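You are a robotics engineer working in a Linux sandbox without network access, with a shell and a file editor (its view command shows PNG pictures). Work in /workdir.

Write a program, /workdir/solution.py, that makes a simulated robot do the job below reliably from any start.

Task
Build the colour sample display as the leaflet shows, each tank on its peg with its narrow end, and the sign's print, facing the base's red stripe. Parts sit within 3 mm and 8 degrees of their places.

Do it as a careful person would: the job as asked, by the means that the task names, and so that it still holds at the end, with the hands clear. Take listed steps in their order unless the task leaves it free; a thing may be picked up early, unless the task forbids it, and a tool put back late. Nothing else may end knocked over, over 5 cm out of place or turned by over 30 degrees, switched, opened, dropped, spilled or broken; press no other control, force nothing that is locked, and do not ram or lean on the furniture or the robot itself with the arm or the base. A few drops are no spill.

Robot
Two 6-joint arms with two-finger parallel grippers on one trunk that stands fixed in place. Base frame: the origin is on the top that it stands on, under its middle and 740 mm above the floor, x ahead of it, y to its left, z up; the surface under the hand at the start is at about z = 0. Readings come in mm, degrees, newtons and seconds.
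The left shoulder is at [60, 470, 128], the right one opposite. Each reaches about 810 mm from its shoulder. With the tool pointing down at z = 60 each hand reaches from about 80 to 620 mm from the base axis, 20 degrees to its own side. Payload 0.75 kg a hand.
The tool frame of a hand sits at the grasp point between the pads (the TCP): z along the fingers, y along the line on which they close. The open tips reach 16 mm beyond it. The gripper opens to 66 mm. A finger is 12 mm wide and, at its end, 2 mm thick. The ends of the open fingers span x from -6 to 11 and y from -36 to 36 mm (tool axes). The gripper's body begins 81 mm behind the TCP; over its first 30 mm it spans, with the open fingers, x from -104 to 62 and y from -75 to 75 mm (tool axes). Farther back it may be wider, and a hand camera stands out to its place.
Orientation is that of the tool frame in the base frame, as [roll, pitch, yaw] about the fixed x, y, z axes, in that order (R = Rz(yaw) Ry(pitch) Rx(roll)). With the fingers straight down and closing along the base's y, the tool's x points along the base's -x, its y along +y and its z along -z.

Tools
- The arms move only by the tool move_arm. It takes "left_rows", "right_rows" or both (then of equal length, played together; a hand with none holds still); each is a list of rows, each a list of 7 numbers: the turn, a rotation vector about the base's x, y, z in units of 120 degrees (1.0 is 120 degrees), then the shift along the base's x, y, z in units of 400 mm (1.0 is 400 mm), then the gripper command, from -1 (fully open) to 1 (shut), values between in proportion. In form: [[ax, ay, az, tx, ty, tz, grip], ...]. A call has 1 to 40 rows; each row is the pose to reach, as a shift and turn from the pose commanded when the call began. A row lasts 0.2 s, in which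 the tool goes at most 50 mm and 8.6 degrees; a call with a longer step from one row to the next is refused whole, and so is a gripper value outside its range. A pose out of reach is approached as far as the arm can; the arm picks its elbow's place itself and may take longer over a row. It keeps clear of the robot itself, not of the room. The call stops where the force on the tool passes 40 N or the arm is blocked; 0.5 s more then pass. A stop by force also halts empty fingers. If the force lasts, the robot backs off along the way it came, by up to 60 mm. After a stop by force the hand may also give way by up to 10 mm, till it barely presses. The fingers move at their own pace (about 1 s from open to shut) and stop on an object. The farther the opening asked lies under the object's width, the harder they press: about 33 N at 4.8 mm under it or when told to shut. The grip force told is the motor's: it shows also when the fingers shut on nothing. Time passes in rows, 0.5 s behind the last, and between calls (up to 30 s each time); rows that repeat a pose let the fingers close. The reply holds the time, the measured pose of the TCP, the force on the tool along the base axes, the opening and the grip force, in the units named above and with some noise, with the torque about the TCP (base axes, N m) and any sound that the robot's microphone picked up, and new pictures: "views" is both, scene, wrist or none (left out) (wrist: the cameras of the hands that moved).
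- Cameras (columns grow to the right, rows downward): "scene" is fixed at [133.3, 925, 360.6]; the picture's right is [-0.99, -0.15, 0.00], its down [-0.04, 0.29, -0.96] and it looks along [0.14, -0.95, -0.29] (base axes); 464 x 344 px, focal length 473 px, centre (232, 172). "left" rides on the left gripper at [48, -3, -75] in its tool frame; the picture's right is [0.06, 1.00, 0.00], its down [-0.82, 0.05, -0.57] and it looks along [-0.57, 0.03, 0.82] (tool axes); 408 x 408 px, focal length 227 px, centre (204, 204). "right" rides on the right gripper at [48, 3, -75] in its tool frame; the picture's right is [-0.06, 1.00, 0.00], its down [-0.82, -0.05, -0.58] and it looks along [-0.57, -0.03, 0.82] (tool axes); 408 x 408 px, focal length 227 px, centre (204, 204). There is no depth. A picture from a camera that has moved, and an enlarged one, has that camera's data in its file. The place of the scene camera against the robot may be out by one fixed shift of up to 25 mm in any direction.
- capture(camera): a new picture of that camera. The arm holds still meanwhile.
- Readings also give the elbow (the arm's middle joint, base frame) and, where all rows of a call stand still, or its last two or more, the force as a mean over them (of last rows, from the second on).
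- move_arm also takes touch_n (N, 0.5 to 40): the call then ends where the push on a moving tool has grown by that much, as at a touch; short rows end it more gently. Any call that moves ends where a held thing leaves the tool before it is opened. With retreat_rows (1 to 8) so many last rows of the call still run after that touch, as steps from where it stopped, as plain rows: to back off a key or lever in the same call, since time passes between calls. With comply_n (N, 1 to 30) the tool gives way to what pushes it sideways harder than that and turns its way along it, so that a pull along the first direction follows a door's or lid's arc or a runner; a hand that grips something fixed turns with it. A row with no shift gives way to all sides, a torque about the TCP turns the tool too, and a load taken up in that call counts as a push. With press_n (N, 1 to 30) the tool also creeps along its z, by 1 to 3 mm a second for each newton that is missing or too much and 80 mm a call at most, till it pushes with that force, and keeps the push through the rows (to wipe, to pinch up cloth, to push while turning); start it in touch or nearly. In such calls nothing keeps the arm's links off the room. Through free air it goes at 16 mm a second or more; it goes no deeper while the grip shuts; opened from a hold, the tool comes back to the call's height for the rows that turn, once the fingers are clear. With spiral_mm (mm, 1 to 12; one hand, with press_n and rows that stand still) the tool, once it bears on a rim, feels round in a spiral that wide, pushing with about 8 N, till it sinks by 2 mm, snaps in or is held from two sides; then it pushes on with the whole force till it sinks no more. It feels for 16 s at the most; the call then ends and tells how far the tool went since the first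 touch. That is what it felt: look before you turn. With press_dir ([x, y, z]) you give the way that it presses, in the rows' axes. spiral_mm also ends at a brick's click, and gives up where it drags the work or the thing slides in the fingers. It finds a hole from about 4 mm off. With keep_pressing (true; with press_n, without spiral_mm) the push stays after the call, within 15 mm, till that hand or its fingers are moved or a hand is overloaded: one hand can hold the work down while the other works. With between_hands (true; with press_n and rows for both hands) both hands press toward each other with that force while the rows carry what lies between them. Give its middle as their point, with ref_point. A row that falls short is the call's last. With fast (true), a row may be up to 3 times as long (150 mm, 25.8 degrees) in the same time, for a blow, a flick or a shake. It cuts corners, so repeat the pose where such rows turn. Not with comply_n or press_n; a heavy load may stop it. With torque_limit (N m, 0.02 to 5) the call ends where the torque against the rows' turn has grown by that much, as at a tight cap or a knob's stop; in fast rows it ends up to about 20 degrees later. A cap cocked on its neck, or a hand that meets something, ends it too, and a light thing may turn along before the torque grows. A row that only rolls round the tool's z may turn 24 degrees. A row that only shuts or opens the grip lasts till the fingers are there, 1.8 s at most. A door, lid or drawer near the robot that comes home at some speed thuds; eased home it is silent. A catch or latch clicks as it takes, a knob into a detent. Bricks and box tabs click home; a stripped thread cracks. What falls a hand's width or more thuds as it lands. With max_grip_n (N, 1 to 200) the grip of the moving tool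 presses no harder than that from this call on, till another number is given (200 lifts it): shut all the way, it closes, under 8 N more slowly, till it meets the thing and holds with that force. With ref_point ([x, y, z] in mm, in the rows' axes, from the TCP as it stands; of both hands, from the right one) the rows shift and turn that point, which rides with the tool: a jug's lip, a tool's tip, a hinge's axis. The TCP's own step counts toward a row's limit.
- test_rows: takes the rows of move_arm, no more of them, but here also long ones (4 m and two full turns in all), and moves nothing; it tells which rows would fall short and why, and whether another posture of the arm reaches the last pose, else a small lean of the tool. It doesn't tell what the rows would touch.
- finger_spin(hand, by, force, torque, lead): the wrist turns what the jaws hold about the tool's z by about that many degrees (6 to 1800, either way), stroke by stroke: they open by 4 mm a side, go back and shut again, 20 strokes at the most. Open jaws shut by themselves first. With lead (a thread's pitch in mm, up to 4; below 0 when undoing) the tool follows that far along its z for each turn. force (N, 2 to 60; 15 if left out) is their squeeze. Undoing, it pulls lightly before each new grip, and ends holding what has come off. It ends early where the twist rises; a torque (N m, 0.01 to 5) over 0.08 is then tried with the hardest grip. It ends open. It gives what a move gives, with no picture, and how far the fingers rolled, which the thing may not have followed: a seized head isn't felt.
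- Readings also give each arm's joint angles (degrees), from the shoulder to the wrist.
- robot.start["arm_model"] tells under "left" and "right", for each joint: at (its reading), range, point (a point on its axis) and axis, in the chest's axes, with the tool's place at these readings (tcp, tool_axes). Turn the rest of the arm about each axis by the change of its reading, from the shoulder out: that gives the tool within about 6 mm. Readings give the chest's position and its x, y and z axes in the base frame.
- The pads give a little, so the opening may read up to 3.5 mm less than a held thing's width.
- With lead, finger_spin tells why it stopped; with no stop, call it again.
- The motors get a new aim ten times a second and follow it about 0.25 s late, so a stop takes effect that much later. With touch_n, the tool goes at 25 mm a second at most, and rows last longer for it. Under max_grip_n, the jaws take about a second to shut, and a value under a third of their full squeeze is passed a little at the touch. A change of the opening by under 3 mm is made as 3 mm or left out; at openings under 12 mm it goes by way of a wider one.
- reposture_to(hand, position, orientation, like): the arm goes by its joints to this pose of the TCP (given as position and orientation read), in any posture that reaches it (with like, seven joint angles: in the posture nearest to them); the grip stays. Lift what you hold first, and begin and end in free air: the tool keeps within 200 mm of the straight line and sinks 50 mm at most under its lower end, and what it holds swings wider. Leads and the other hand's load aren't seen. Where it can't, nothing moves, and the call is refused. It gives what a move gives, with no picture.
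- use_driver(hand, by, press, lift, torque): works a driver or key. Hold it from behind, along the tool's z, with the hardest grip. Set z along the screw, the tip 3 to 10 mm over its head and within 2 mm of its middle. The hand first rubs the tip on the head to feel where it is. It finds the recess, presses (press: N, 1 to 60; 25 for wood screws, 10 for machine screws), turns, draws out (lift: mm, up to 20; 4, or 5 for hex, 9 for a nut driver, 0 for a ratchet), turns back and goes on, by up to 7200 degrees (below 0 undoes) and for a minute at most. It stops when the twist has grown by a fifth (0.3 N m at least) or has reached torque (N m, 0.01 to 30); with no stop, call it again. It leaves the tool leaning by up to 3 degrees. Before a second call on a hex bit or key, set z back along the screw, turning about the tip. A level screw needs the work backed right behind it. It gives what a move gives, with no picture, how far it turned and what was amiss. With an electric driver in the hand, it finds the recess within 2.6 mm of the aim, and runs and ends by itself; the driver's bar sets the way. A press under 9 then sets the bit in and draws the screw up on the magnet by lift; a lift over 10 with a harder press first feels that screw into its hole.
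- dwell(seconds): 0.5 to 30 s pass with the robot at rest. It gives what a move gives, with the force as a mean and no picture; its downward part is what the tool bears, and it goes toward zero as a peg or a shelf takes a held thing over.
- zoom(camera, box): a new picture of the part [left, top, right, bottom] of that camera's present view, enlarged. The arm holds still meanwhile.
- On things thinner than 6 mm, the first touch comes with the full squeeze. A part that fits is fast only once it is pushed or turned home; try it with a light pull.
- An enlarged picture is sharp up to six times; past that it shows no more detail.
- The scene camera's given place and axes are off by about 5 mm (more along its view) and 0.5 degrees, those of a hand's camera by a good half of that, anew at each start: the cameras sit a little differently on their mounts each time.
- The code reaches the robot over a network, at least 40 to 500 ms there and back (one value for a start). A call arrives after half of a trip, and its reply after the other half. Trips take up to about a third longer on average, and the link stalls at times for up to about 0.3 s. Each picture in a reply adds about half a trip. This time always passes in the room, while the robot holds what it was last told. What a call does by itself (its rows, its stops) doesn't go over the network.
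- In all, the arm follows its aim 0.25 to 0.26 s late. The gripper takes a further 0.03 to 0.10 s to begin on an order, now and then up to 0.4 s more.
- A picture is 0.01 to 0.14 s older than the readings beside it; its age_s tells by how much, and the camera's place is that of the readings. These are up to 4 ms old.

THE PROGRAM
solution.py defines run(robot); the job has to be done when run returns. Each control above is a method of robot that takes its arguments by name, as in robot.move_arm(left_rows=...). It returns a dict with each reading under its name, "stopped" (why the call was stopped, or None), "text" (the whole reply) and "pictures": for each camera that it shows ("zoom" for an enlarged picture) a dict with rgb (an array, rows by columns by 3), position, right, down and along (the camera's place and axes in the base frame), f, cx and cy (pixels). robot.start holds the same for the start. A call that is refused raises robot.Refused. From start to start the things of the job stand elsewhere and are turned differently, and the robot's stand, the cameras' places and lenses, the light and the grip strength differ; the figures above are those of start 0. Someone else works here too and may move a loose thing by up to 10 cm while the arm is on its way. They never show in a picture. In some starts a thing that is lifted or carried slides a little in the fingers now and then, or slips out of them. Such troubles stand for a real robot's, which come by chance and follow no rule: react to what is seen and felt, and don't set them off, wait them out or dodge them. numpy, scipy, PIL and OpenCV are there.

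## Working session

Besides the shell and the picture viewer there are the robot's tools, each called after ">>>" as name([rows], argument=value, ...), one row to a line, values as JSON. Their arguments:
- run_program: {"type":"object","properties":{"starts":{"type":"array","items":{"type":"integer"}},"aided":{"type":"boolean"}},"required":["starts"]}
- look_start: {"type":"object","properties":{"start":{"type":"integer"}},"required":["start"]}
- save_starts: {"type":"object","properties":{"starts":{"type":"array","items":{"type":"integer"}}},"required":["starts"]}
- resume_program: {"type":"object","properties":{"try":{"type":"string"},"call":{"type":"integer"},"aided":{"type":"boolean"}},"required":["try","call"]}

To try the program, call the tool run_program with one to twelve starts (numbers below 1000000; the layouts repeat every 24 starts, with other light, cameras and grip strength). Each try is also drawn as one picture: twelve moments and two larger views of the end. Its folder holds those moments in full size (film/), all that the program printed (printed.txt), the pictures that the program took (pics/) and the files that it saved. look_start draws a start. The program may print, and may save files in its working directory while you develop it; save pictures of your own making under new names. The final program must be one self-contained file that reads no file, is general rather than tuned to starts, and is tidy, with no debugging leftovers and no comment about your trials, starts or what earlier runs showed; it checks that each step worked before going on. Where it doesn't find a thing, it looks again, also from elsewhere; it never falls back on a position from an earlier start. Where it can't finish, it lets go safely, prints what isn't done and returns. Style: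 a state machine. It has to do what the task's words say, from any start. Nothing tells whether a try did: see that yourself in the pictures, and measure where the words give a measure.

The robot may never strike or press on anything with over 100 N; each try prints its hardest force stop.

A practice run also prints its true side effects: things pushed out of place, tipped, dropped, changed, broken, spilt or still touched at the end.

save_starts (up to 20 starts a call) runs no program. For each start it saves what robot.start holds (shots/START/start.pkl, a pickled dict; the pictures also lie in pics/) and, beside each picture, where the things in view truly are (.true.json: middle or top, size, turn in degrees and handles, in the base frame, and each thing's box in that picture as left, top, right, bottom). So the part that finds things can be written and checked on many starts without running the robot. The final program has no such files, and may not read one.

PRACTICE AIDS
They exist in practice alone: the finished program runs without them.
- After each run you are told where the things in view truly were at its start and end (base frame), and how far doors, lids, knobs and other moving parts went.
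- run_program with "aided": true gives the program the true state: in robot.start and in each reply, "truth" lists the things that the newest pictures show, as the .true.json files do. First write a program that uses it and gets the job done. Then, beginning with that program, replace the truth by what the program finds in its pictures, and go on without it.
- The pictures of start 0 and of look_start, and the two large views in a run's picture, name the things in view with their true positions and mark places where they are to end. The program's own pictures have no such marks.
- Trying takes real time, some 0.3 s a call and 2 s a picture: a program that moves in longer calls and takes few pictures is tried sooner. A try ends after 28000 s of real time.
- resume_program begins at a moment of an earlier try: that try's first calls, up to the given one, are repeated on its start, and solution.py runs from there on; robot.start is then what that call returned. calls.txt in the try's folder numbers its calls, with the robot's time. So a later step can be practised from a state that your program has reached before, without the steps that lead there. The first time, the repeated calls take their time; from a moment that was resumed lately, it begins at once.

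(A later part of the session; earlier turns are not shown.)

View /workdir/tmp/sheet_scene0.png

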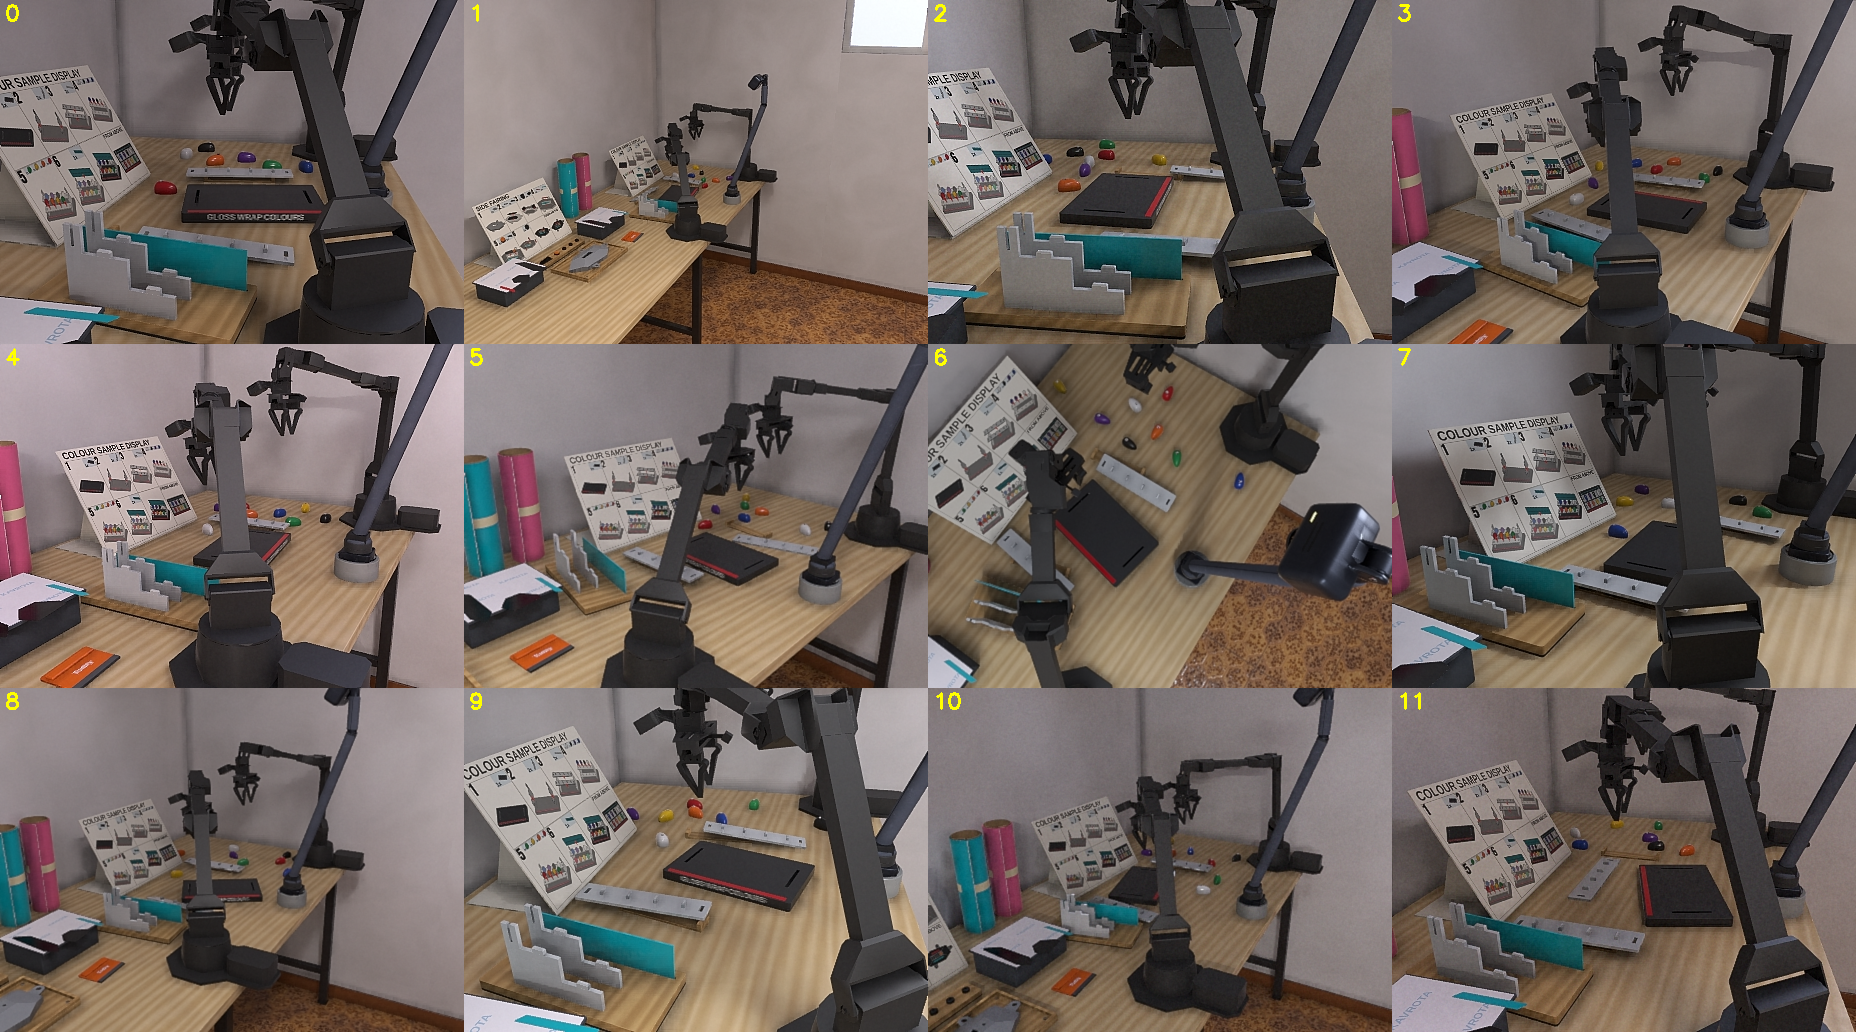

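View /workdir/tmp/sheet_scene1.png

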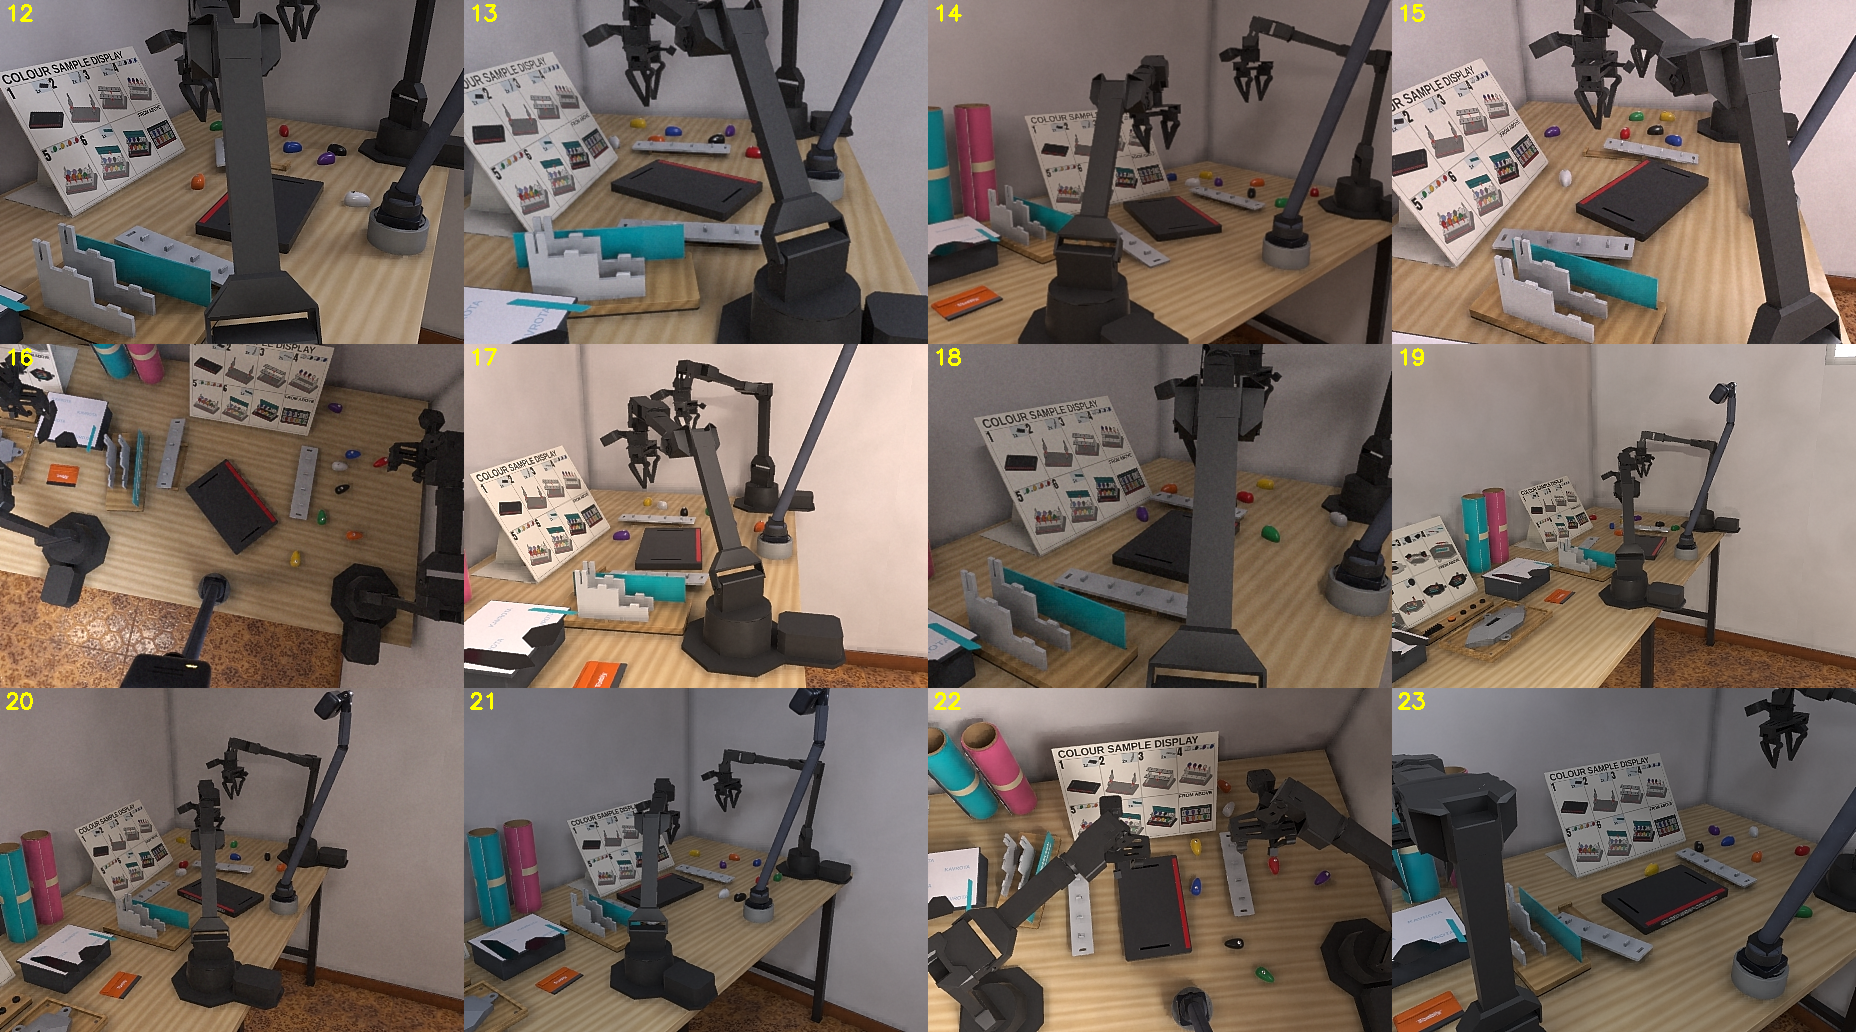

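View /workdir/tmp/sheet_left0.png

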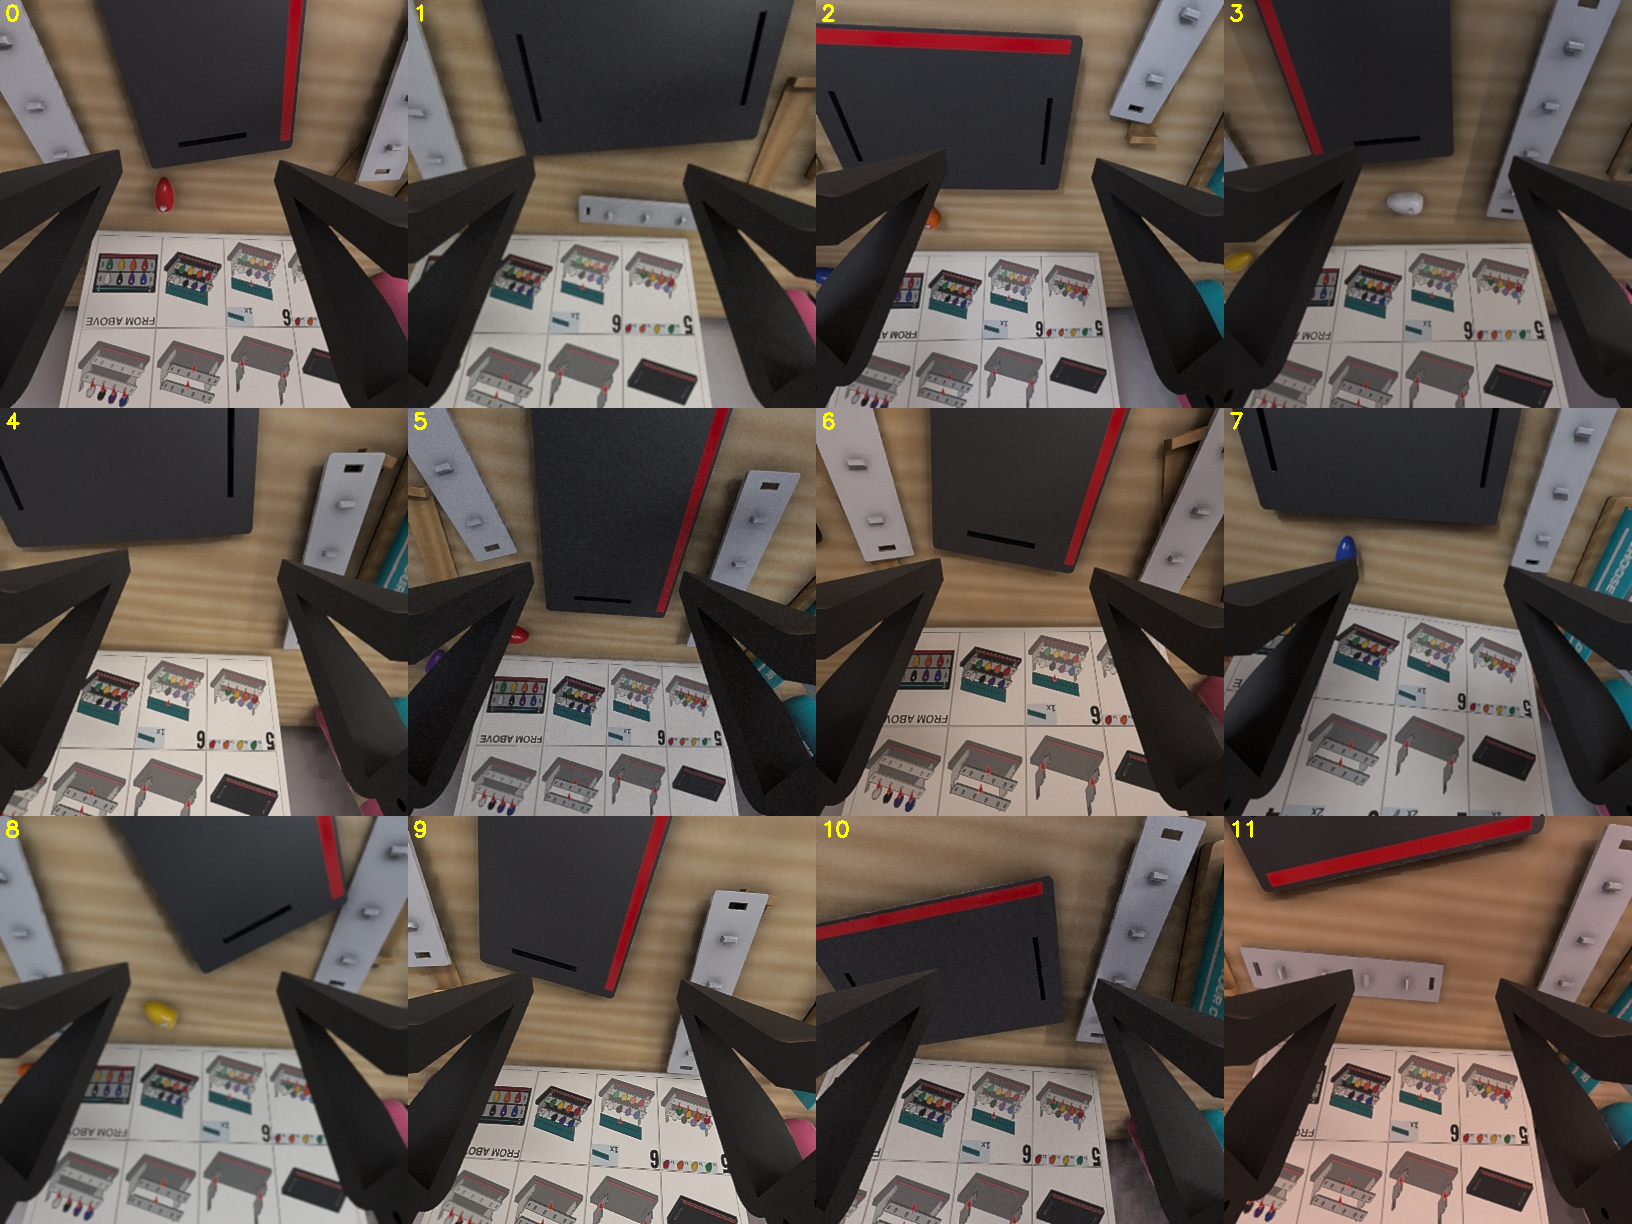

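```bash
cd /workdir; cat > tmp/lay.py <<'E'
import json,collections
def things(s):
    out={}
    for c in ['scene','left','right']:
        for t in json.load(open(f'shots/{s}/pics/000_{c}.true.json'))['things']:
            out[(t['name'],tuple(t.get('centre',[0])))]=t
    return list(out.values())
if __name__=='__main__':
  names=collections.Counter()
  for s in range(40):
    for t in things(s): names[(t['name'],tuple(t['size']),tuple(k for k in t if k!='box'))]+=1
  for n in names.items(): print(n)
  for s in range(26):
    T=things(s)
    print('---',s)
    for nm in ['base','panel','sign','rack','pegged','rest','leaflet','tank']:
        print('  ',nm,' '.join(f"({t['centre'][0]:.0f},{t['centre'][1]:.0f},{t['centre'][2]:.0f} y{t['yaw']:.0f}"+(f" t{t['tilt']}" if t['tilt'] else '')+")" for t in T if nm in t['name']))
E
python3 tmp/lay.py
```

```text
(('black display base', (280.0, 176.0, 20.0), ('name', 'centre', 'size', 'yaw', 'tilt', 'foot_top_z')), 40)
(('stepped side panel', (6.0, 146.0, 117.0), ('name', 'centre', 'size', 'yaw', 'tilt', 'foot_top_z')), 80)
(('pegged shelf', (254.0, 56.0, 14.0), ('name', 'centre', 'size', 'yaw', 'tilt', 'foot_top_z')), 80)
(('red sample tank', (29.0, 52.0, 27.0), ('name', 'centre', 'size', 'yaw', 'tilt', 'foot_top_z')), 37)
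(('orange sample tank', (29.0, 52.0, 27.0), ('name', 'centre', 'size', 'yaw', 'tilt', 'foot_top_z')), 40)
(('yellow sample tank', (29.0, 52.0, 27.0), ('name', 'centre', 'size', 'yaw', 'tilt', 'foot_top_z')), 40)
(('green sample tank', (29.0, 52.0, 27.0), ('name', 'centre', 'size', 'yaw', 'tilt', 'foot_top_z')), 37)
(('blue sample tank', (29.0, 52.0, 27.0), ('name', 'centre', 'size', 'yaw', 'tilt', 'foot_top_z')), 38)
(('purple sample tank', (29.0, 52.0, 27.0), ('name', 'centre', 'size', 'yaw', 'tilt', 'foot_top_z')), 39)
(('black sample tank', (29.0, 52.0, 27.0), ('name', 'centre', 'size', 'yaw', 'tilt', 'foot_top_z')), 38)
(('white sample tank', (29.0, 52.0, 27.0), ('name', 'centre', 'size', 'yaw', 'tilt', 'foot_top_z')), 40)
(('teal header sign', (250.0, 3.0, 72.0), ('name', 'centre', 'size', 'yaw', 'tilt', 'foot_top_z')), 40)
(('shelf rest', (170.0, 36.0, 16.0), ('name', 'centre', 'size', 'yaw', 'tilt', 'foot_top_z')), 64)
(('sample display leaflet', (420.0, 193.0, 265.0), ('name', 'centre', 'size', 'yaw', 'tilt', 'foot_top_z')), 12)
(('slotted rack', (124.0, 274.0, 18.0), ('name', 'centre', 'size', 'yaw', 'tilt', 'foot_top_z')), 5)
(('short black film piece', (61.0, 81.0, 0.0), ('name', 'centre', 'size', 'yaw', 'tilt', 'foot_top_z')), 4)
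(('long black film piece', (166.0, 42.0, 0.0), ('name', 'centre', 'size', 'yaw', 'tilt', 'foot_top_z')), 3)
(('teal vinyl stripe', (102.0, 12.0, 0.0), ('name', 'centre', 'size', 'yaw', 'tilt', 'foot_top_z')), 2)
--- 0
   base (227,12,10 y-170)
   panel (333,395,64 y-98) (339,440,64 y-98)
   sign (317,352,40 y-8)
   rack 
   pegged (261,238,20 y4 t6) (279,-164,23 y9)
   rest (279,-164,8 y9) (377,231,8 y-19)
   leaflet 
   tank (427,-39,13 y-91) (364,-290,13 y129) (571,-222,13 y-38) (208,-266,13 y-85) (123,-280,13 y34) (284,-338,13 y-86) (418,-428,13 y107) (457,-351,13 y-11)
--- 1
   base (311,57,10 y-82)
   panel (299,362,64 y-85) (296,407,64 y-85)
   sign (294,317,40 y5)
   rack (290,361,9 y-85)
   pegged (504,121,15 y-92 t17) (400,-178,23 y1)
   rest (400,-178,8 y1) (395,248,8 y3)
   leaflet (655,-35,133 y-88)
   tank (210,-284,13 y-86) (436,-480,13 y-110) (395,-307,13 y97) (356,-395,13 y10) (492,-269,13 y-101)
--- 2
   base (326,-72,10 y-91)
   panel (296,325,64 y-88) (295,370,64 y-88)
   sign (289,280,40 y2)
   rack 
   pegged (197,168,23 y169 t5) (124,-271,16 y2 t4)
   rest (265,169,8 y-2) (305,-266,8 y-3)
   leaflet 
   tank (461,-432,13 y77) (466,-131,13 y-70) (303,-398,13 y50) (495,-568,13 y-91) (614,-353,13 y-20) (472,-261,13 y-173) (561,-452,13 y118) (486,-341,13 y-171)
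--- 3
   base (277,-36,10 y4)
   panel (325,347,64 y-94) (328,391,64 y-94)
   sign (313,302,40 y-4)
   rack 
   pegged (380,159,23 y-9) (330,-247,23 y9)
   rest (380,159,8 y-9) (330,-247,8 y9)
   leaflet 
   tank (403,-363,13 y-17) (389,-471,13 y126) (597,-302,13 y-153) (235,-352,13 y47) (500,-387,13 y151) (515,-141,13 y-126) (218,-438,13 y179) (485,-6,13 y-7)
--- 4
   base (298,-23,10 y-83)
   panel (329,344,64 y-87) (327,389,64 y-87)
   sign (322,299,40 y3)
   rack 
   pegged (413,225,23 y4) (391,-226,23 y2)
   rest (367,228,8 y-12) (391,-226,8 y2)
   leaflet 
   tank (509,-420,13 y-90) (435,-331,13 y-73) (301,-492,13 y-167) (275,-311,13 y-57) (353,-393,13 y-22) (565,-361,13 y-84) (197,-402,13 y-11) (468,-113,13 y-130)
--- 5
   base (304,12,10 y178)
   panel (461,352,64 y-102) (471,396,64 y-102)
   sign (443,310,40 y-12)
   rack 
   pegged (376,170,23 y2) (248,-176,7 y-163)
   rest (376,-214,8 y-3) (376,170,8 y2)
   leaflet 
   tank (499,-142,13 y159) (438,-378,13 y-66) (582,-477,13 y27) (529,-393,13 y63) (448,-285,13 y85) (572,-284,13 y-118) (198,-412,13 y35) (231,-327,13 y-123)
--- 6
   base (271,43,10 y168)
   panel (341,355,64 y-74) (329,398,64 y-74)
   sign (345,309,40 y16)
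   rack 
   pegged (377,225,23 y-7 t2) (277,-129,17 y-179 t21)
   rest (356,-153,8 y9) (364,221,8 y16)
   leaflet 
   tank (359,-441,13 y4) (316,-305,13 y-180) (664,-272,13 y-105) (216,-264,13 y-149) (20,-305,13 y22) (483,-250,13 y-76) (363,-226,13 y-92) (427,-348,13 y73)
--- 7
   base (271,36,10 y-87)
   panel (442,393,64 y-86) (439,437,64 y-86)
   sign (437,347,40 y4)
   rack 
   pegged (277,243,23 y1) (192,-170,23 y-7)
   rest (234,-187,8 y-5) (277,243,8 y1)
   leaflet 
   tank (376,-386,13 y160) (610,-207,13 y12) (514,-234,13 y-60) (140,-320,13 y-100) (415,-8,13 y-97) (527,-377,13 y81) (225,-402,13 y105) (390,-278,13 y-70)
--- 8
   base (256,36,10 y-149)
   panel (357,396,64 y-83) (351,441,64 y-83)
   sign (353,350,40 y7)
   rack 
   pegged (310,213,16 y178 t18) (407,-174,23 y2)
   rest (407,-174,8 y2) (310,255,8 y-2)
   leaflet 
   tank (191,-364,13 y151) (626,-257,13 y-17) (490,-27,13 y-32) (324,-277,13 y138) (113,-247,13 y167) (400,-341,13 y-117) (196,-450,13 y162) (448,-434,13 y-75)
--- 9
   base (273,15,10 y165)
   panel (452,401,64 y-98) (458,445,64 y-98)
   sign (436,358,40 y-8)
   rack 
   pegged (429,187,23 y-3) (262,-172,23 y4 t7)
   rest (385,201,8 y-11) (352,-173,8 y3)
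   leaflet 
   tank (465,-376,13 y-110) (446,-311,13 y-126) (523,-264,13 y153) (291,-423,13 y-10) (363,-273,13 y-153) (618,-260,13 y-128) (96,-302,13 y-139) (486,-108,13 y35)
--- 10
   base (416,-7,10 y-77)
   panel (388,354,64 y-76) (377,397,64 y-76)
   sign (391,308,40 y14)
   rack 
   pegged (374,206,23 y-4) (373,-235,23 y3)
   rest (373,-235,8 y3)
   leaflet (659,9,133 y-93)
   tank (278,-324,13 y41) (466,-338,13 y179) (543,-486,13 y-143) (190,-170,13 y-168) (411,-409,13 y27) (569,-298,13 y97) (204,-420,13 y163) (200,-65,13 y-70)
--- 11
   base (216,-5,10 y105)
   panel (471,363,64 y-97) (476,407,64 y-97)
   sign (457,319,40 y-7)
   rack 
   pegged (383,233,23 y-1) (430,-51,7 y-91)
   rest (383,233,8 y-1) (380,-220,8 y0)
   leaflet (646,17,133 y-89)
   tank (227,-279,13 y139) (491,-489,13 y-46) (350,-514,13 y22) (547,-251,13 y88) (351,-370,13 y-85) (320,-297,13 y108) (597,-354,13 y-137)
--- 12
   base (253,-3,10 y94)
   panel (326,377,64 y-88) (325,422,64 y-88)
   sign (319,332,40 y2)
   rack 
   pegged (296,240,23 y-8) (462,-237,22 y120 t10)
   rest (296,240,8 y-8) (371,-223,8 y3)
   leaflet 
   tank (390,-475,13 y-151) (432,-46,13 y16) (672,-299,13 y9) (591,-430,13 y143) (321,-353,13 y-54) (217,-309,13 y148) (209,-386,13 y-93) (94,-112,13 y-75)
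--- 13
   base (279,34,10 y-23)
   panel (349,407,64 y-75) (338,450,64 y-75)
   sign (352,361,40 y15)
   rack 
   pegged (237,245,23 y3) (334,-204,23 y1)
   rest (334,-204,8 y1) (237,245,8 y3)
   leaflet (591,71,133 y-93)
   tank (142,-209,13 y-99) (419,-272,13 y76) (516,-437,13 y89) (388,-367,13 y-87) (224,-395,13 y171) (254,-305,13 y124) (527,-237,13 y-143)
--- 14
   base (359,4,10 y-22)
   panel (485,358,64 y-83) (479,402,64 y-83)
   sign (481,312,40 y7)
   rack 
   pegged (288,211,21 y-3 t6) (352,-224,23 y0)
   rest (397,221,8 y-1) (352,-224,8 y0)
   leaflet 
   tank (216,-505,13 y29) (406,-461,13 y151) (594,-407,13 y107) (218,-329,13 y-23) (656,-288,13 y167) (504,-371,13 y51) (341,-341,13 y-147) (554,-297,13 y128)
--- 15
   base (271,-20,10 y63)
   panel (355,338,64 y-102) (364,382,64 y-102)
   sign (336,296,40 y-12)
   rack 
   pegged (396,195,23 y3) (283,-234,22 y-1 t7)
   rest (396,195,8 y3) (380,-220,8 y0)
   leaflet 
   tank (374,-366,13 y-7) (632,-227,13 y-49) (261,-524,13 y-96) (363,-507,13 y117) (230,-334,13 y69) (594,-331,13 y139) (289,-400,13 y113) (470,-58,13 y-163)
--- 16
   base (276,-3,10 y48)
   panel (340,365,64 y-81) (333,409,64 y-81)
   sign (338,319,40 y9)
   rack 
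   pegged (423,234,17 y1 t21) (399,-228,23 y-1)
   rest 
   leaflet 
   tank (518,-478,13 y-146) (251,-419,13 y8) (142,-239,13 y90) (293,-304,13 y99) (532,-383,13 y10) (696,-301,13 y167) (403,-361,13 y31) (480,-343,13 y3)
--- 17
   base (293,31,10 y-80)
   panel (316,413,64 y-87) (314,458,64 y-87)
   sign (310,368,40 y3)
   rack 
   pegged (280,254,23 y-5 t5) (391,-185,23 y3)
   rest (352,238,8 y-11) (391,-185,8 y3)
   leaflet (641,89,133 y-94)
   tank (639,-210,13 y110) (53,-188,13 y151) (484,-406,13 y-5) (237,-328,13 y32) (464,-30,13 y112) (324,-308,13 y11) (421,-370,13 y46)
--- 18
   base (358,-23,10 y-85)
   panel (378,382,64 y-90) (378,427,64 y-90)
   sign (369,337,40 y0)
   rack 
   pegged (331,216,23 y9) (424,-221,23 y0)
   rest (424,-221,8 y0) (347,233,8 y15)
   leaflet 
   tank (352,-364,13 y76) (558,-305,13 y149) (344,-504,13 y90) (208,-166,13 y-123) (473,-425,13 y14) (512,-105,13 y-132) (372,-303,13 y-104) (104,-340,13 y49)
--- 19
   base (213,-20,10 y-82)
   panel (338,326,64 y-96) (342,371,64 y-96)
   sign (325,282,40 y-6)
   rack 
   pegged (462,59,7 y100) (303,-269,23 y8)
   rest (303,-269,8 y8) (352,208,8 y-4)
   leaflet 
   tank (651,-356,13 y144) (396,-159,13 y90) (461,-370,13 y-55) (168,-360,13 y-36) (481,-255,13 y-154) (419,-453,13 y-39) (264,-391,13 y-53) (498,-446,13 y73)
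--- 20
   base (242,7,10 y163)
   panel (367,315,64 y-93) (369,360,64 y-93)
   sign (355,270,40 y-3)
   rack 
   pegged (506,100,7 y86) (332,-217,23 y8)
   rest (332,-217,8 y8) (380,200,8 y0)
   leaflet 
   tank (500,-193,13 y-13) (107,-321,13 y-19) (656,-448,13 y87) (394,-495,13 y-3) (328,-350,13 y-93) (462,-371,13 y131) (199,-404,13 y-159) (474,-116,13 y-30)
--- 21
   base (377,57,10 y84)
   panel (351,377,64 y-92) (353,422,64 y-92)
   sign (340,333,40 y-2)
   rack (342,378,9 y-92)
   pegged (341,257,23 y2) (342,-166,23 y2)
   rest (342,-166,8 y2)
   leaflet (621,8,133 y-90)
   tank (358,-413,13 y-82) (530,-351,13 y114) (97,-326,13 y3) (243,-418,13 y0) (351,-310,13 y48) (116,-75,13 y-20) (180,-61,13 y177)
--- 22
   base (276,61,10 y0)
   panel (413,399,64 y-105) (425,442,64 y-105)
   sign (392,358,40 y-15)
   rack (404,401,9 y-105)
   pegged (295,259,23 y0) (339,-187,23 y-2)
   rest 
   leaflet (581,52,133 y-90)
   tank (346,-304,13 y-92) (634,-213,13 y125) (436,-90,13 y-87) (53,-203,13 y-44) (315,-69,13 y72) (290,-428,13 y-148) (143,-141,13 y173) (550,-213,13 y50)
--- 23
   base (326,-53,10 y-89)
   panel (359,308,64 y-87) (356,353,64 y-87)
   sign (352,262,40 y3)
   rack 
   pegged (285,183,22 y18 t5) (353,-259,23 y2)
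   rest 
   leaflet 
   tank (271,-575,13 y-16) (330,-429,13 y21) (452,-111,13 y-166) (80,-266,13 y-51) (456,-438,13 y176) (549,-473,13 y78) (486,-334,13 y60) (453,-570,13 y-132)
--- 24
   base (227,12,10 y-170)
   panel (333,395,64 y-98) (339,440,64 y-98)
   sign (317,352,40 y-8)
   rack 
   pegged (261,238,20 y4 t6) (279,-164,23 y9)
   rest 
   leaflet 
   tank (427,-39,13 y-91) (364,-290,13 y129) (571,-222,13 y-38) (208,-266,13 y-85) (284,-338,13 y-86) (418,-428,13 y107) (457,-351,13 y-11)
--- 25
   base (311,57,10 y-82)
   panel (299,362,64 y-85) (295,407,64 y-85)
   sign (294,317,40 y5)
   rack 
   pegged (504,122,15 y-92 t17) (400,-178,23 y1)
   rest (400,-178,8 y1) (395,248,8 y3)
   leaflet 
   tank (236,-157,13 y168) (210,-284,13 y-86) (436,-480,13 y-110) (286,-262,13 y1) (395,-307,13 y97) (144,-362,13 y-54) (356,-395,13 y10) (492,-269,13 y-101)
```

```bash
cd /workdir; cat > solution.py <<'E'
import numpy as np, pickle, time, os
from scipy.spatial.transform import Rotation as Ro
def Rof(r,h): return Ro.from_euler('xyz',r[h+'_orientation'],degrees=True).as_matrix()
def down(yaw,pitch=0):
    return Ro.from_euler('z',yaw,degrees=True).as_matrix()@Ro.from_euler('y',pitch,degrees=True).as_matrix()@np.diag([-1.,1,-1])
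class A:
    def __init__(s,robot,h):
        s.r=robot;s.h=h;s.p=np.array(robot.start[h+'_position']);s.R=Rof(robot.start,h)
    def go(s,p,R,g=-1,**k):
        p=np.array(p,float);rv=Ro.from_matrix(R@s.R.T).as_rotvec(degrees=True);d=p-s.p
        n=int(max(np.linalg.norm(d)/35,np.linalg.norm(rv)/7,1))+1
        rows=[list(rv*i/n/120)+list(d*i/n/400)+[g] for i in range(1,n+1)]
        r=s.r.move_arm(**{s.h+'_rows':rows},**k);s.p=p;s.R=R
        print(p,r['text']);return r
def run(robot):
    print(os.getcwd(),os.listdir('.'),dir(robot))
    print(robot.start.keys())
    print(robot.start.get('truth'))
    L=A(robot,'left')
    r=L.go([400,0,230],down(0,-10),views='wrist')
    print(r.keys())
    for b in ([104,130,304,330],[0,104,204,308],[204,104,408,308],[0,204,204,408],[204,204,408,408]):
        z=robot.zoom(camera='left',box=b)
    print(z['text'],z.keys(),{k:(v.shape if k=='rgb' else v) for k,v in z['pictures']['zoom'].items()})
    r=L.go([400,60,260],down(0,-35),views='wrist')
    for b in ([104,0,304,200],[104,100,304,300]):
        z=robot.zoom(camera='left',box=b)
    r=L.go([380,380,200],down(0,20),views='wrist')
    z=robot.zoom(camera='left',box=[104,0,304,200])
    z=robot.zoom(camera='left',box=[104,100,304,300])
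    for b in ([50,190,200,330],[130,200,300,290],[0,60,160,250],[170,140,330,230]):
        z=robot.zoom(camera='scene',box=b)
    print(z['text'])
    t=robot.test_rows(left_rows=[[0,0,0,1,0,0,-1]])
    print(t)
E
```

```text
(no output)
```

>>> run_program(starts=[0], aided=true)

```text
start 0: the program ran to its end; ended at 9 s after 17 calls; force stops 0; side effects: none; picture: runs/004_start0/film.png
truly, at the start (base frame, mm): black display base middle [227.0, 12.0, 10.0], turned -170.0 degrees; stepped side panel middle [333.0, 395.0, 64.0], turned -98.0 degrees; stepped side panel middle [339.0, 440.0, 64.0], turned -98.0 degrees; pegged shelf middle [261.0, 238.0, 20.0], turned 4.0 degrees; pegged shelf middle [279.0, -164.0, 23.0], turned 9.0 degrees; red sample tank middle [427.0, -39.0, 13.0], turned -91.0 degrees; orange sample tank middle [364.0, -290.0, 13.0], turned 129.0 degrees; yellow sample tank middle [571.0, -222.0, 13.0], turned -38.0 degrees; green sample tank middle [208.0, -266.0, 13.0], turned -85.0 degrees; blue sample tank middle [123.0, -280.0, 13.0], turned 34.0 degrees; purple sample tank middle [284.0, -338.0, 13.0], turned -86.0 degrees; black sample tank middle [418.0, -428.0, 13.0], turned 107.0 degrees; white sample tank middle [457.0, -351.0, 13.0], turned -11.0 degrees; teal header sign middle [317.0, 352.0, 40.0], turned -8.0 degrees; shelf rest middle [279.0, -164.0, 8.0], turned 9.0 degrees; shelf rest middle [377.0, 231.0, 8.0], turned -19.0 degrees
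truly, at the end (base frame, mm): black display base middle [227.0, 12.0, 10.0], turned -170.0 degrees; stepped side panel middle [333.0, 395.0, 64.0], turned -98.0 degrees; stepped side panel middle [339.0, 440.0, 64.0], turned -98.0 degrees; pegged shelf middle [261.0, 238.0, 20.0], turned 4.0 degrees; pegged shelf middle [279.0, -164.0, 23.0], turned 9.0 degrees; red sample tank middle [427.0, -39.0, 13.0], turned -91.0 degrees; orange sample tank middle [364.0, -290.0, 13.0], turned 129.0 degrees; yellow sample tank middle [571.0, -222.0, 13.0], turned -38.0 degrees; green sample tank middle [208.0, -266.0, 13.0], turned -85.0 degrees; blue sample tank middle [123.0, -280.0, 13.0], turned 34.0 degrees; purple sample tank middle [284.0, -338.0, 13.0], turned -86.0 degrees; black sample tank middle [418.0, -428.0, 13.0], turned 107.0 degrees; white sample tank middle [457.0, -351.0, 13.0], turned -11.0 degrees; teal header sign middle [317.0, 352.0, 40.0], turned -8.0 degrees; slotted rack middle [324.0, 397.0, 9.0], turned -98.0 degrees; teal vinyl stripe middle [352.0, 536.0, 70.0], turned -180.0 degrees
 here)', 'left hand would fall short': 'row 1 (row 1: joint 5 at its end (1 is at the shoulder); short by 209.0 mm and 0.0 degrees; no clear posture reaches the last pose from here)', 'truth': [{'name': 'black display base', 'centre': [227.0, 12.0, 10.0], 'size': [280.0, 176.0, 20.0], 'yaw': -170.0, 'tilt': 0, 'foot_top_z': [0.0, 20.0]}, {'name': 'stepped side panel', 'centre': [333.0, 395.0, 64.0], 'size': [6.0, 146.0, 117.0], 'yaw': -98.0, 'tilt': 0, 'foot_top_z': [5.0, 122.0]}, {'name': 'stepped side panel', 'centre': [339.0, 440.0, 64.0], 'size': [6.0, 146.0, 117.0], 'yaw': -98.0, 'tilt': 0, 'foot_top_z': [5.0, 122.0]}, {'name': 'pegged shelf', 'centre': [261.0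, 238.0, 20.0], 'size': [254.0, 56.0, 14.0], 'yaw': 4.0, 'tilt': 6, 'foot_top_z': [0.0, 40.0]}, {'name': 'pegged shelf', 'centre': [279.0, -164.0, 23.0], 'size': [254.0, 56.0, 14.0], 'yaw': 9.0, 'tilt': 0, 'foot_top_z': [16.0, 31.0]}, {'name': 'red sample tank', 'centre': [427.0, -39.0, 13.0], 'size': [29.0, 52.0, 27.0], 'yaw': -91.0, 'tilt': 0, 'foot_top_z': [0.0, 27.0]}, {'name': 'orange sample tank', 'centre': [364.0, -290.0, 13.0], 'size': [29.0, 52.0, 27.0], 'yaw': 129.0, 'tilt': 0, 'foot_top_z': [0.0, 27.0]}, {'name': 'yellow sample tank', 'centre': [571.0, -222.0, 13.0], 'size': [29.0, 52.0, 27.0], 'yaw': -38.0, 'tilt': 0, 'foot_top_z': [0.0, 27.0]}, {'name': 'green sample tank', 'centre': [208.0, -266.0, 13.0], 'size': [29.0, 52.0, 27.0], 'yaw': -85.0, 'tilt': 0, 'foot_top_z': [0.0, 27.0]}, {'name': 'blue sample tank', 'centre': [123.0, -280.0, 13.0], 'size': [29.0, 52.0, 27.0], 'yaw': 34.0, 'tilt': 0, 'foot_top_z': [0.0, 27.0]}, {'name': 'purple sample tank', 'centre': [284.0, -338.0, 13.0], 'size': [29.0, 52.0, 27.0], 'yaw': -86.0, 'tilt': 0, 'foot_top_z': [0.0, 27.0]}, {'name': 'black sample tank', 'centre': [418.0, -428.0, 13.0], 'size': [29.0, 52.0, 27.0], 'yaw': 107.0, 'tilt': 0, 'foot_top_z': [0.0, 27.0]}, {'name': 'white sample tank', 'centre': [457.0, -351.0, 13.0], 'size': [29.0, 52.0, 27.0], 'yaw': -11.0, 'tilt': 0, 'foot_top_z': [0.0, 27.0]}, {'name': 'teal header sign', 'centre': [317.0, 352.0, 40.0], 'size': [250.0, 3.0, 72.0], 'yaw': -8.0, 'tilt': 0, 'foot_top_z': [4.0, 76.0]}, {'name': 'slotted rack', 'centre': [324.0, 397.0, 9.0], 'size': [124.0, 274.0, 18.0], 'yaw': -98.0, 'tilt': 0, 'foot_top_z': [0.0, 18.0]}, {'name': 'teal vinyl stripe', 'centre': [352.0, 536.0, 70.0], 'size': [102.0, 12.0, 0.0], 'yaw': -180.0, 'tilt': 0, 'foot_top_z': [70.0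, 71.0]}], 'pictures': {}}
```

```bash
cd /workdir; ls runs/004_start0 runs/004_start0/*/; cat runs/004_start0/calls.txt | cut -c1-200; cut -c1-600 runs/004_start0/printed.txt | head -90
```

```text
runs/004_start0:
calls.txt
film
film.png
pics
printed.txt
solution.py

runs/004_start0/film/:
00_0s.png
01_0s.png
02_0s.png
03_7s.png
04_7s.png
05_7s.png
06_7s.png
07_7s.png
08_7s.png
09_9s.png
10_9s.png
11_9s.png

runs/004_start0/pics/:
000_left.json
000_left.png
000_right.json
000_right.png
000_scene.json
000_scene.png
001_left.json
001_left.png
002_zoom.json
002_zoom.png
003_zoom.json
003_zoom.png
004_zoom.json
004_zoom.png
005_zoom.json
005_zoom.png
006_zoom.json
006_zoom.png
007_left.json
007_left.png
008_zoom.json
008_zoom.png
009_zoom.json
009_zoom.png
010_left.json
010_left.png
012_zoom.json
012_zoom.png
013_zoom.json
013_zoom.png
014_zoom.json
014_zoom.png
015_zoom.json
015_zoom.png
016_zoom.json
016_zoom.png
017_zoom.json
017_zoom.png
1 1.0 s move_arm
2 1.3 s zoom
3 1.6 s zoom
4 1.9 s zoom
5 2.1 s zoom
6 2.4 s zoom
7 4.0 s move_arm
8 4.3 s zoom
9 4.6 s zoom
10 7.3 s move_arm
11 7.6 s zoom
12 7.9 s zoom
13 8.2 s zoom
14 8.4 s zoom
15 8.7 s zoom
16 9.0 s zoom
17 9.3 s test_rows
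/workdir/runs/004_start0 ['.link', 'solution.py', 'printed.txt', 'pics'] ['Refused', '__class__', '__delattr__', '__dict__', '__dir__', '__doc__', '__eq__', '__firstlineno__', '__format__', '__ge__', '__getattr__', '__getattribute__', '__getstate__', '__gt__', '__hash__', '__init__', '__init_subclass__', '__le__', '__lt__', '__module__', '__ne__', '__new__', '__reduce__', '__reduce_ex__', '__repr__', '__setattr__', '__sizeof__', '__static_attributes__', '__str__', '__subclasshook__', '__weakref__', '_answer', '_n', 'start']
dict_keys(['stopped', 'text', 'time', 'left_position', 'left_orientation', 'left_wrist_force', 'left_torque', 'left_opening', 'left_grip_force', 'left_joint angles', 'left_elbow', 'right_position', 'right_orientation', 'right_wrist_force', 'right_torque', 'right_opening', 'right_grip_force', 'right_joint angles', 'right_elbow', 'chest position', 'chest axes', 'truth', 'pictures', 'arm_model'])
[{'name': 'black display base', 'centre': [227.0, 12.0, 10.0], 'size': [280.0, 176.0, 20.0], 'yaw': -170.0, 'tilt': 0, 'foot_top_z': [0.0, 20.0]}, {'name': 'stepped side panel', 'centre': [333.0, 395.0, 64.0], 'size': [6.0, 146.0, 117.0], 'yaw': -98.0, 'tilt': 0, 'foot_top_z': [5.0, 122.0]}, {'name': 'stepped side panel', 'centre': [339.0, 440.0, 64.0], 'size': [6.0, 146.0, 117.0], 'yaw': -98.0, 'tilt': 0, 'foot_top_z': [5.0, 122.0]}, {'name': 'pegged shelf', 'centre': [261.0, 238.0, 20.0], 'size': [254.0, 56.0, 14.0], 'yaw': 4.0, 'tilt': 6, 'foot_top_z': [0.0, 40.0]}, {'name': 'pegged shelf',
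[400.   0. 230.] time: 1.0
left_position: [317.5, 2.0, 218.4]
left_orientation: [179.6, 2.5, 179.8]
left_wrist_force: [-3.8, 7.6, -2.0]
left_torque: [-0.11, -0.02, 0.04]
left_opening: 65.9
left_grip_force: 0.1
left_joint angles: [62.1, 47.6, 0.0, 16.3, -2.6, 115.2, 60.7]
left_elbow: [182.9, 239.0, 285.8]
left hand out of reach, approached as far as the arm can: row 2 (row 2: the arm is stretched; short by 24.0 mm and 2.0 degrees)
right_position: [318.3, -327.7, 253.1]
right_orientation: [-179.6, -0.8, -179.9]
right_wrist_force: [-0.6, 0.5, 0.0]
right_torque: [-0.14, 0.09, -0.06]
right_opening: 65.9
right_grip_force: 0.0
right_joint angles: [28.8, -11.5, 0.0, 97.9, 0.1, 94.6, 28.7]
right_elbow: [59.0, -471.0, 434.0]
left joints allow a turn about the tool's z of: [230.0, -110.0]
chest position: [0.1, -0.1, 127.9]
chest axes: [[1.0, 0.0, 0.0], [0.0, 1.0, 0.0], [0.0, 0.0, 1.0]]
dict_keys(['stopped', 'text', 'time', 'left_position', 'left_orientation', 'left_wrist_force', 'left_torque', 'left_opening', 'left_grip_force', 'left_joint angles', 'left_elbow', 'left hand out of reach, approached as far as the arm can', 'right_position', 'right_orientation', 'right_wrist_force', 'right_torque', 'right_opening', 'right_grip_force', 'right_joint angles', 'right_elbow', "left joints allow a turn about the tool's z of", 'chest position', 'chest axes', 'truth', 'pictures'])
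2.00 times; it has an f, cx and cy of its own dict_keys(['stopped', 'text', '2.00 times; it has an f, cx and cy of its own', 'truth', 'pictures']) {'position': array([266.7,  -1.9, 290. ]), 'right': array([-0.0565,  0.9984,  0.0025]), 'down': array([0.7902, 0.0432, 0.6115]), 'along': array([ 0.6103,  0.0365, -0.7913]), 'f': 453.5, 'cx': 0.0, 'cy': 0.0, 'age_s': 0.042, 'rgb': (408, 408, 3)}
[400.  60. 260.] time: 4.0
left_position: [321.2, 61.9, 243.0]
left_orientation: [178.6, 26.7, 179.0]
left_wrist_force: [5.0, -10.2, 4.6]
left_torque: [0.04, 0.11, -0.04]
left_opening: 65.9
left_grip_force: 0.0
left_joint angles: [67.4, 17.4, 0.0, 67.8, -25.0, 85.2, 66.7]
left_elbow: [115.8, 334.9, 396.1]
right_position: [318.3, -327.6, 253.1]
right_orientation: [-179.6, -0.8, -179.9]
right_wrist_force: [-0.1, 1.2, 1.0]
right_torque: [-0.05, 0.07, -0.04]
right_opening: 65.9
right_grip_force: 0.1
right_joint angles: [28.8, -11.5, 0.0, 97.9, 0.1, 94.6, 28.7]
right_elbow: [59.0, -471.0, 434.0]
left joints allow a turn about the tool's z of: [240.0, -100.0]
chest position: [0.1, -0.1, 127.9]
chest axes: [[1.0, 0.0, 0.0], [0.0, 1.0, 0.0], [0.0, 0.0, 1.0]]
[380. 380. 200.] time: 7.3
left_position: [299.5, 381.5, 198.3]
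left_orientation: [-179.3, -26.5, 180.0]
left_wrist_force: [1.2, -0.6, 1.6]
left_torque: [-0.05, -0.11, 0.15]
left_opening: 65.9
left_grip_force: 0.0
left_joint angles: [14.6, -2.8, 0.0, 103.1, 7.5, 105.2, 15.1]
left_elbow: [102.9, 459.0, 430.9]
right_position: [318.4, -327.6, 253.1]
right_orientation: [-179.7, -0.8, -179.9]
right_wrist_force: [-0.3, 0.4, 0.3]
right_torque: [-0.05, 0.03, -0.06]
right_opening: 65.9
right_grip_force: 0.1
right_joint angles: [28.8, -11.5, 0.0, 97.9, 0.1, 94.6, 28.6]
right_elbow: [59.0, -471.0, 434.0]
left joints allow a turn about the tool's z of: [190.0, -160.0]
chest position: [0.1, -0.1, 127.9]
chest axes: [[1.0, 0.0, 0.0], [0.0, 1.0, 0.0], [0.0, 0.0, 1.0]]
2.90 times; it has an f, cx and cy of its own
{'stopped': None, 'text': 'left hand would fall short: row 1 (row 1: joint 5 at its end (1 is at the shoulder); short by 209.0 mm and 0.0 degrees; no clear posture reaches the last pose from here)', 'left hand would fall short': 'row 1 (row 1: joint 5 at its end (1 is at the shoulder); short by 209.0 mm and 0.0 degrees; no clear posture reaches the last pose from here)', 'truth': [{'name': 'black display base', 'centre': [227.0, 12.0, 10.0], 'size': [280.0, 176.0, 20.0], 'yaw': -170.0, 'tilt': 0, 'foot_top_z': [0.0, 20.0]}, {'name': 'stepped side panel', 'centre': [333.0, 395.0, 64.0], 'size':
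```

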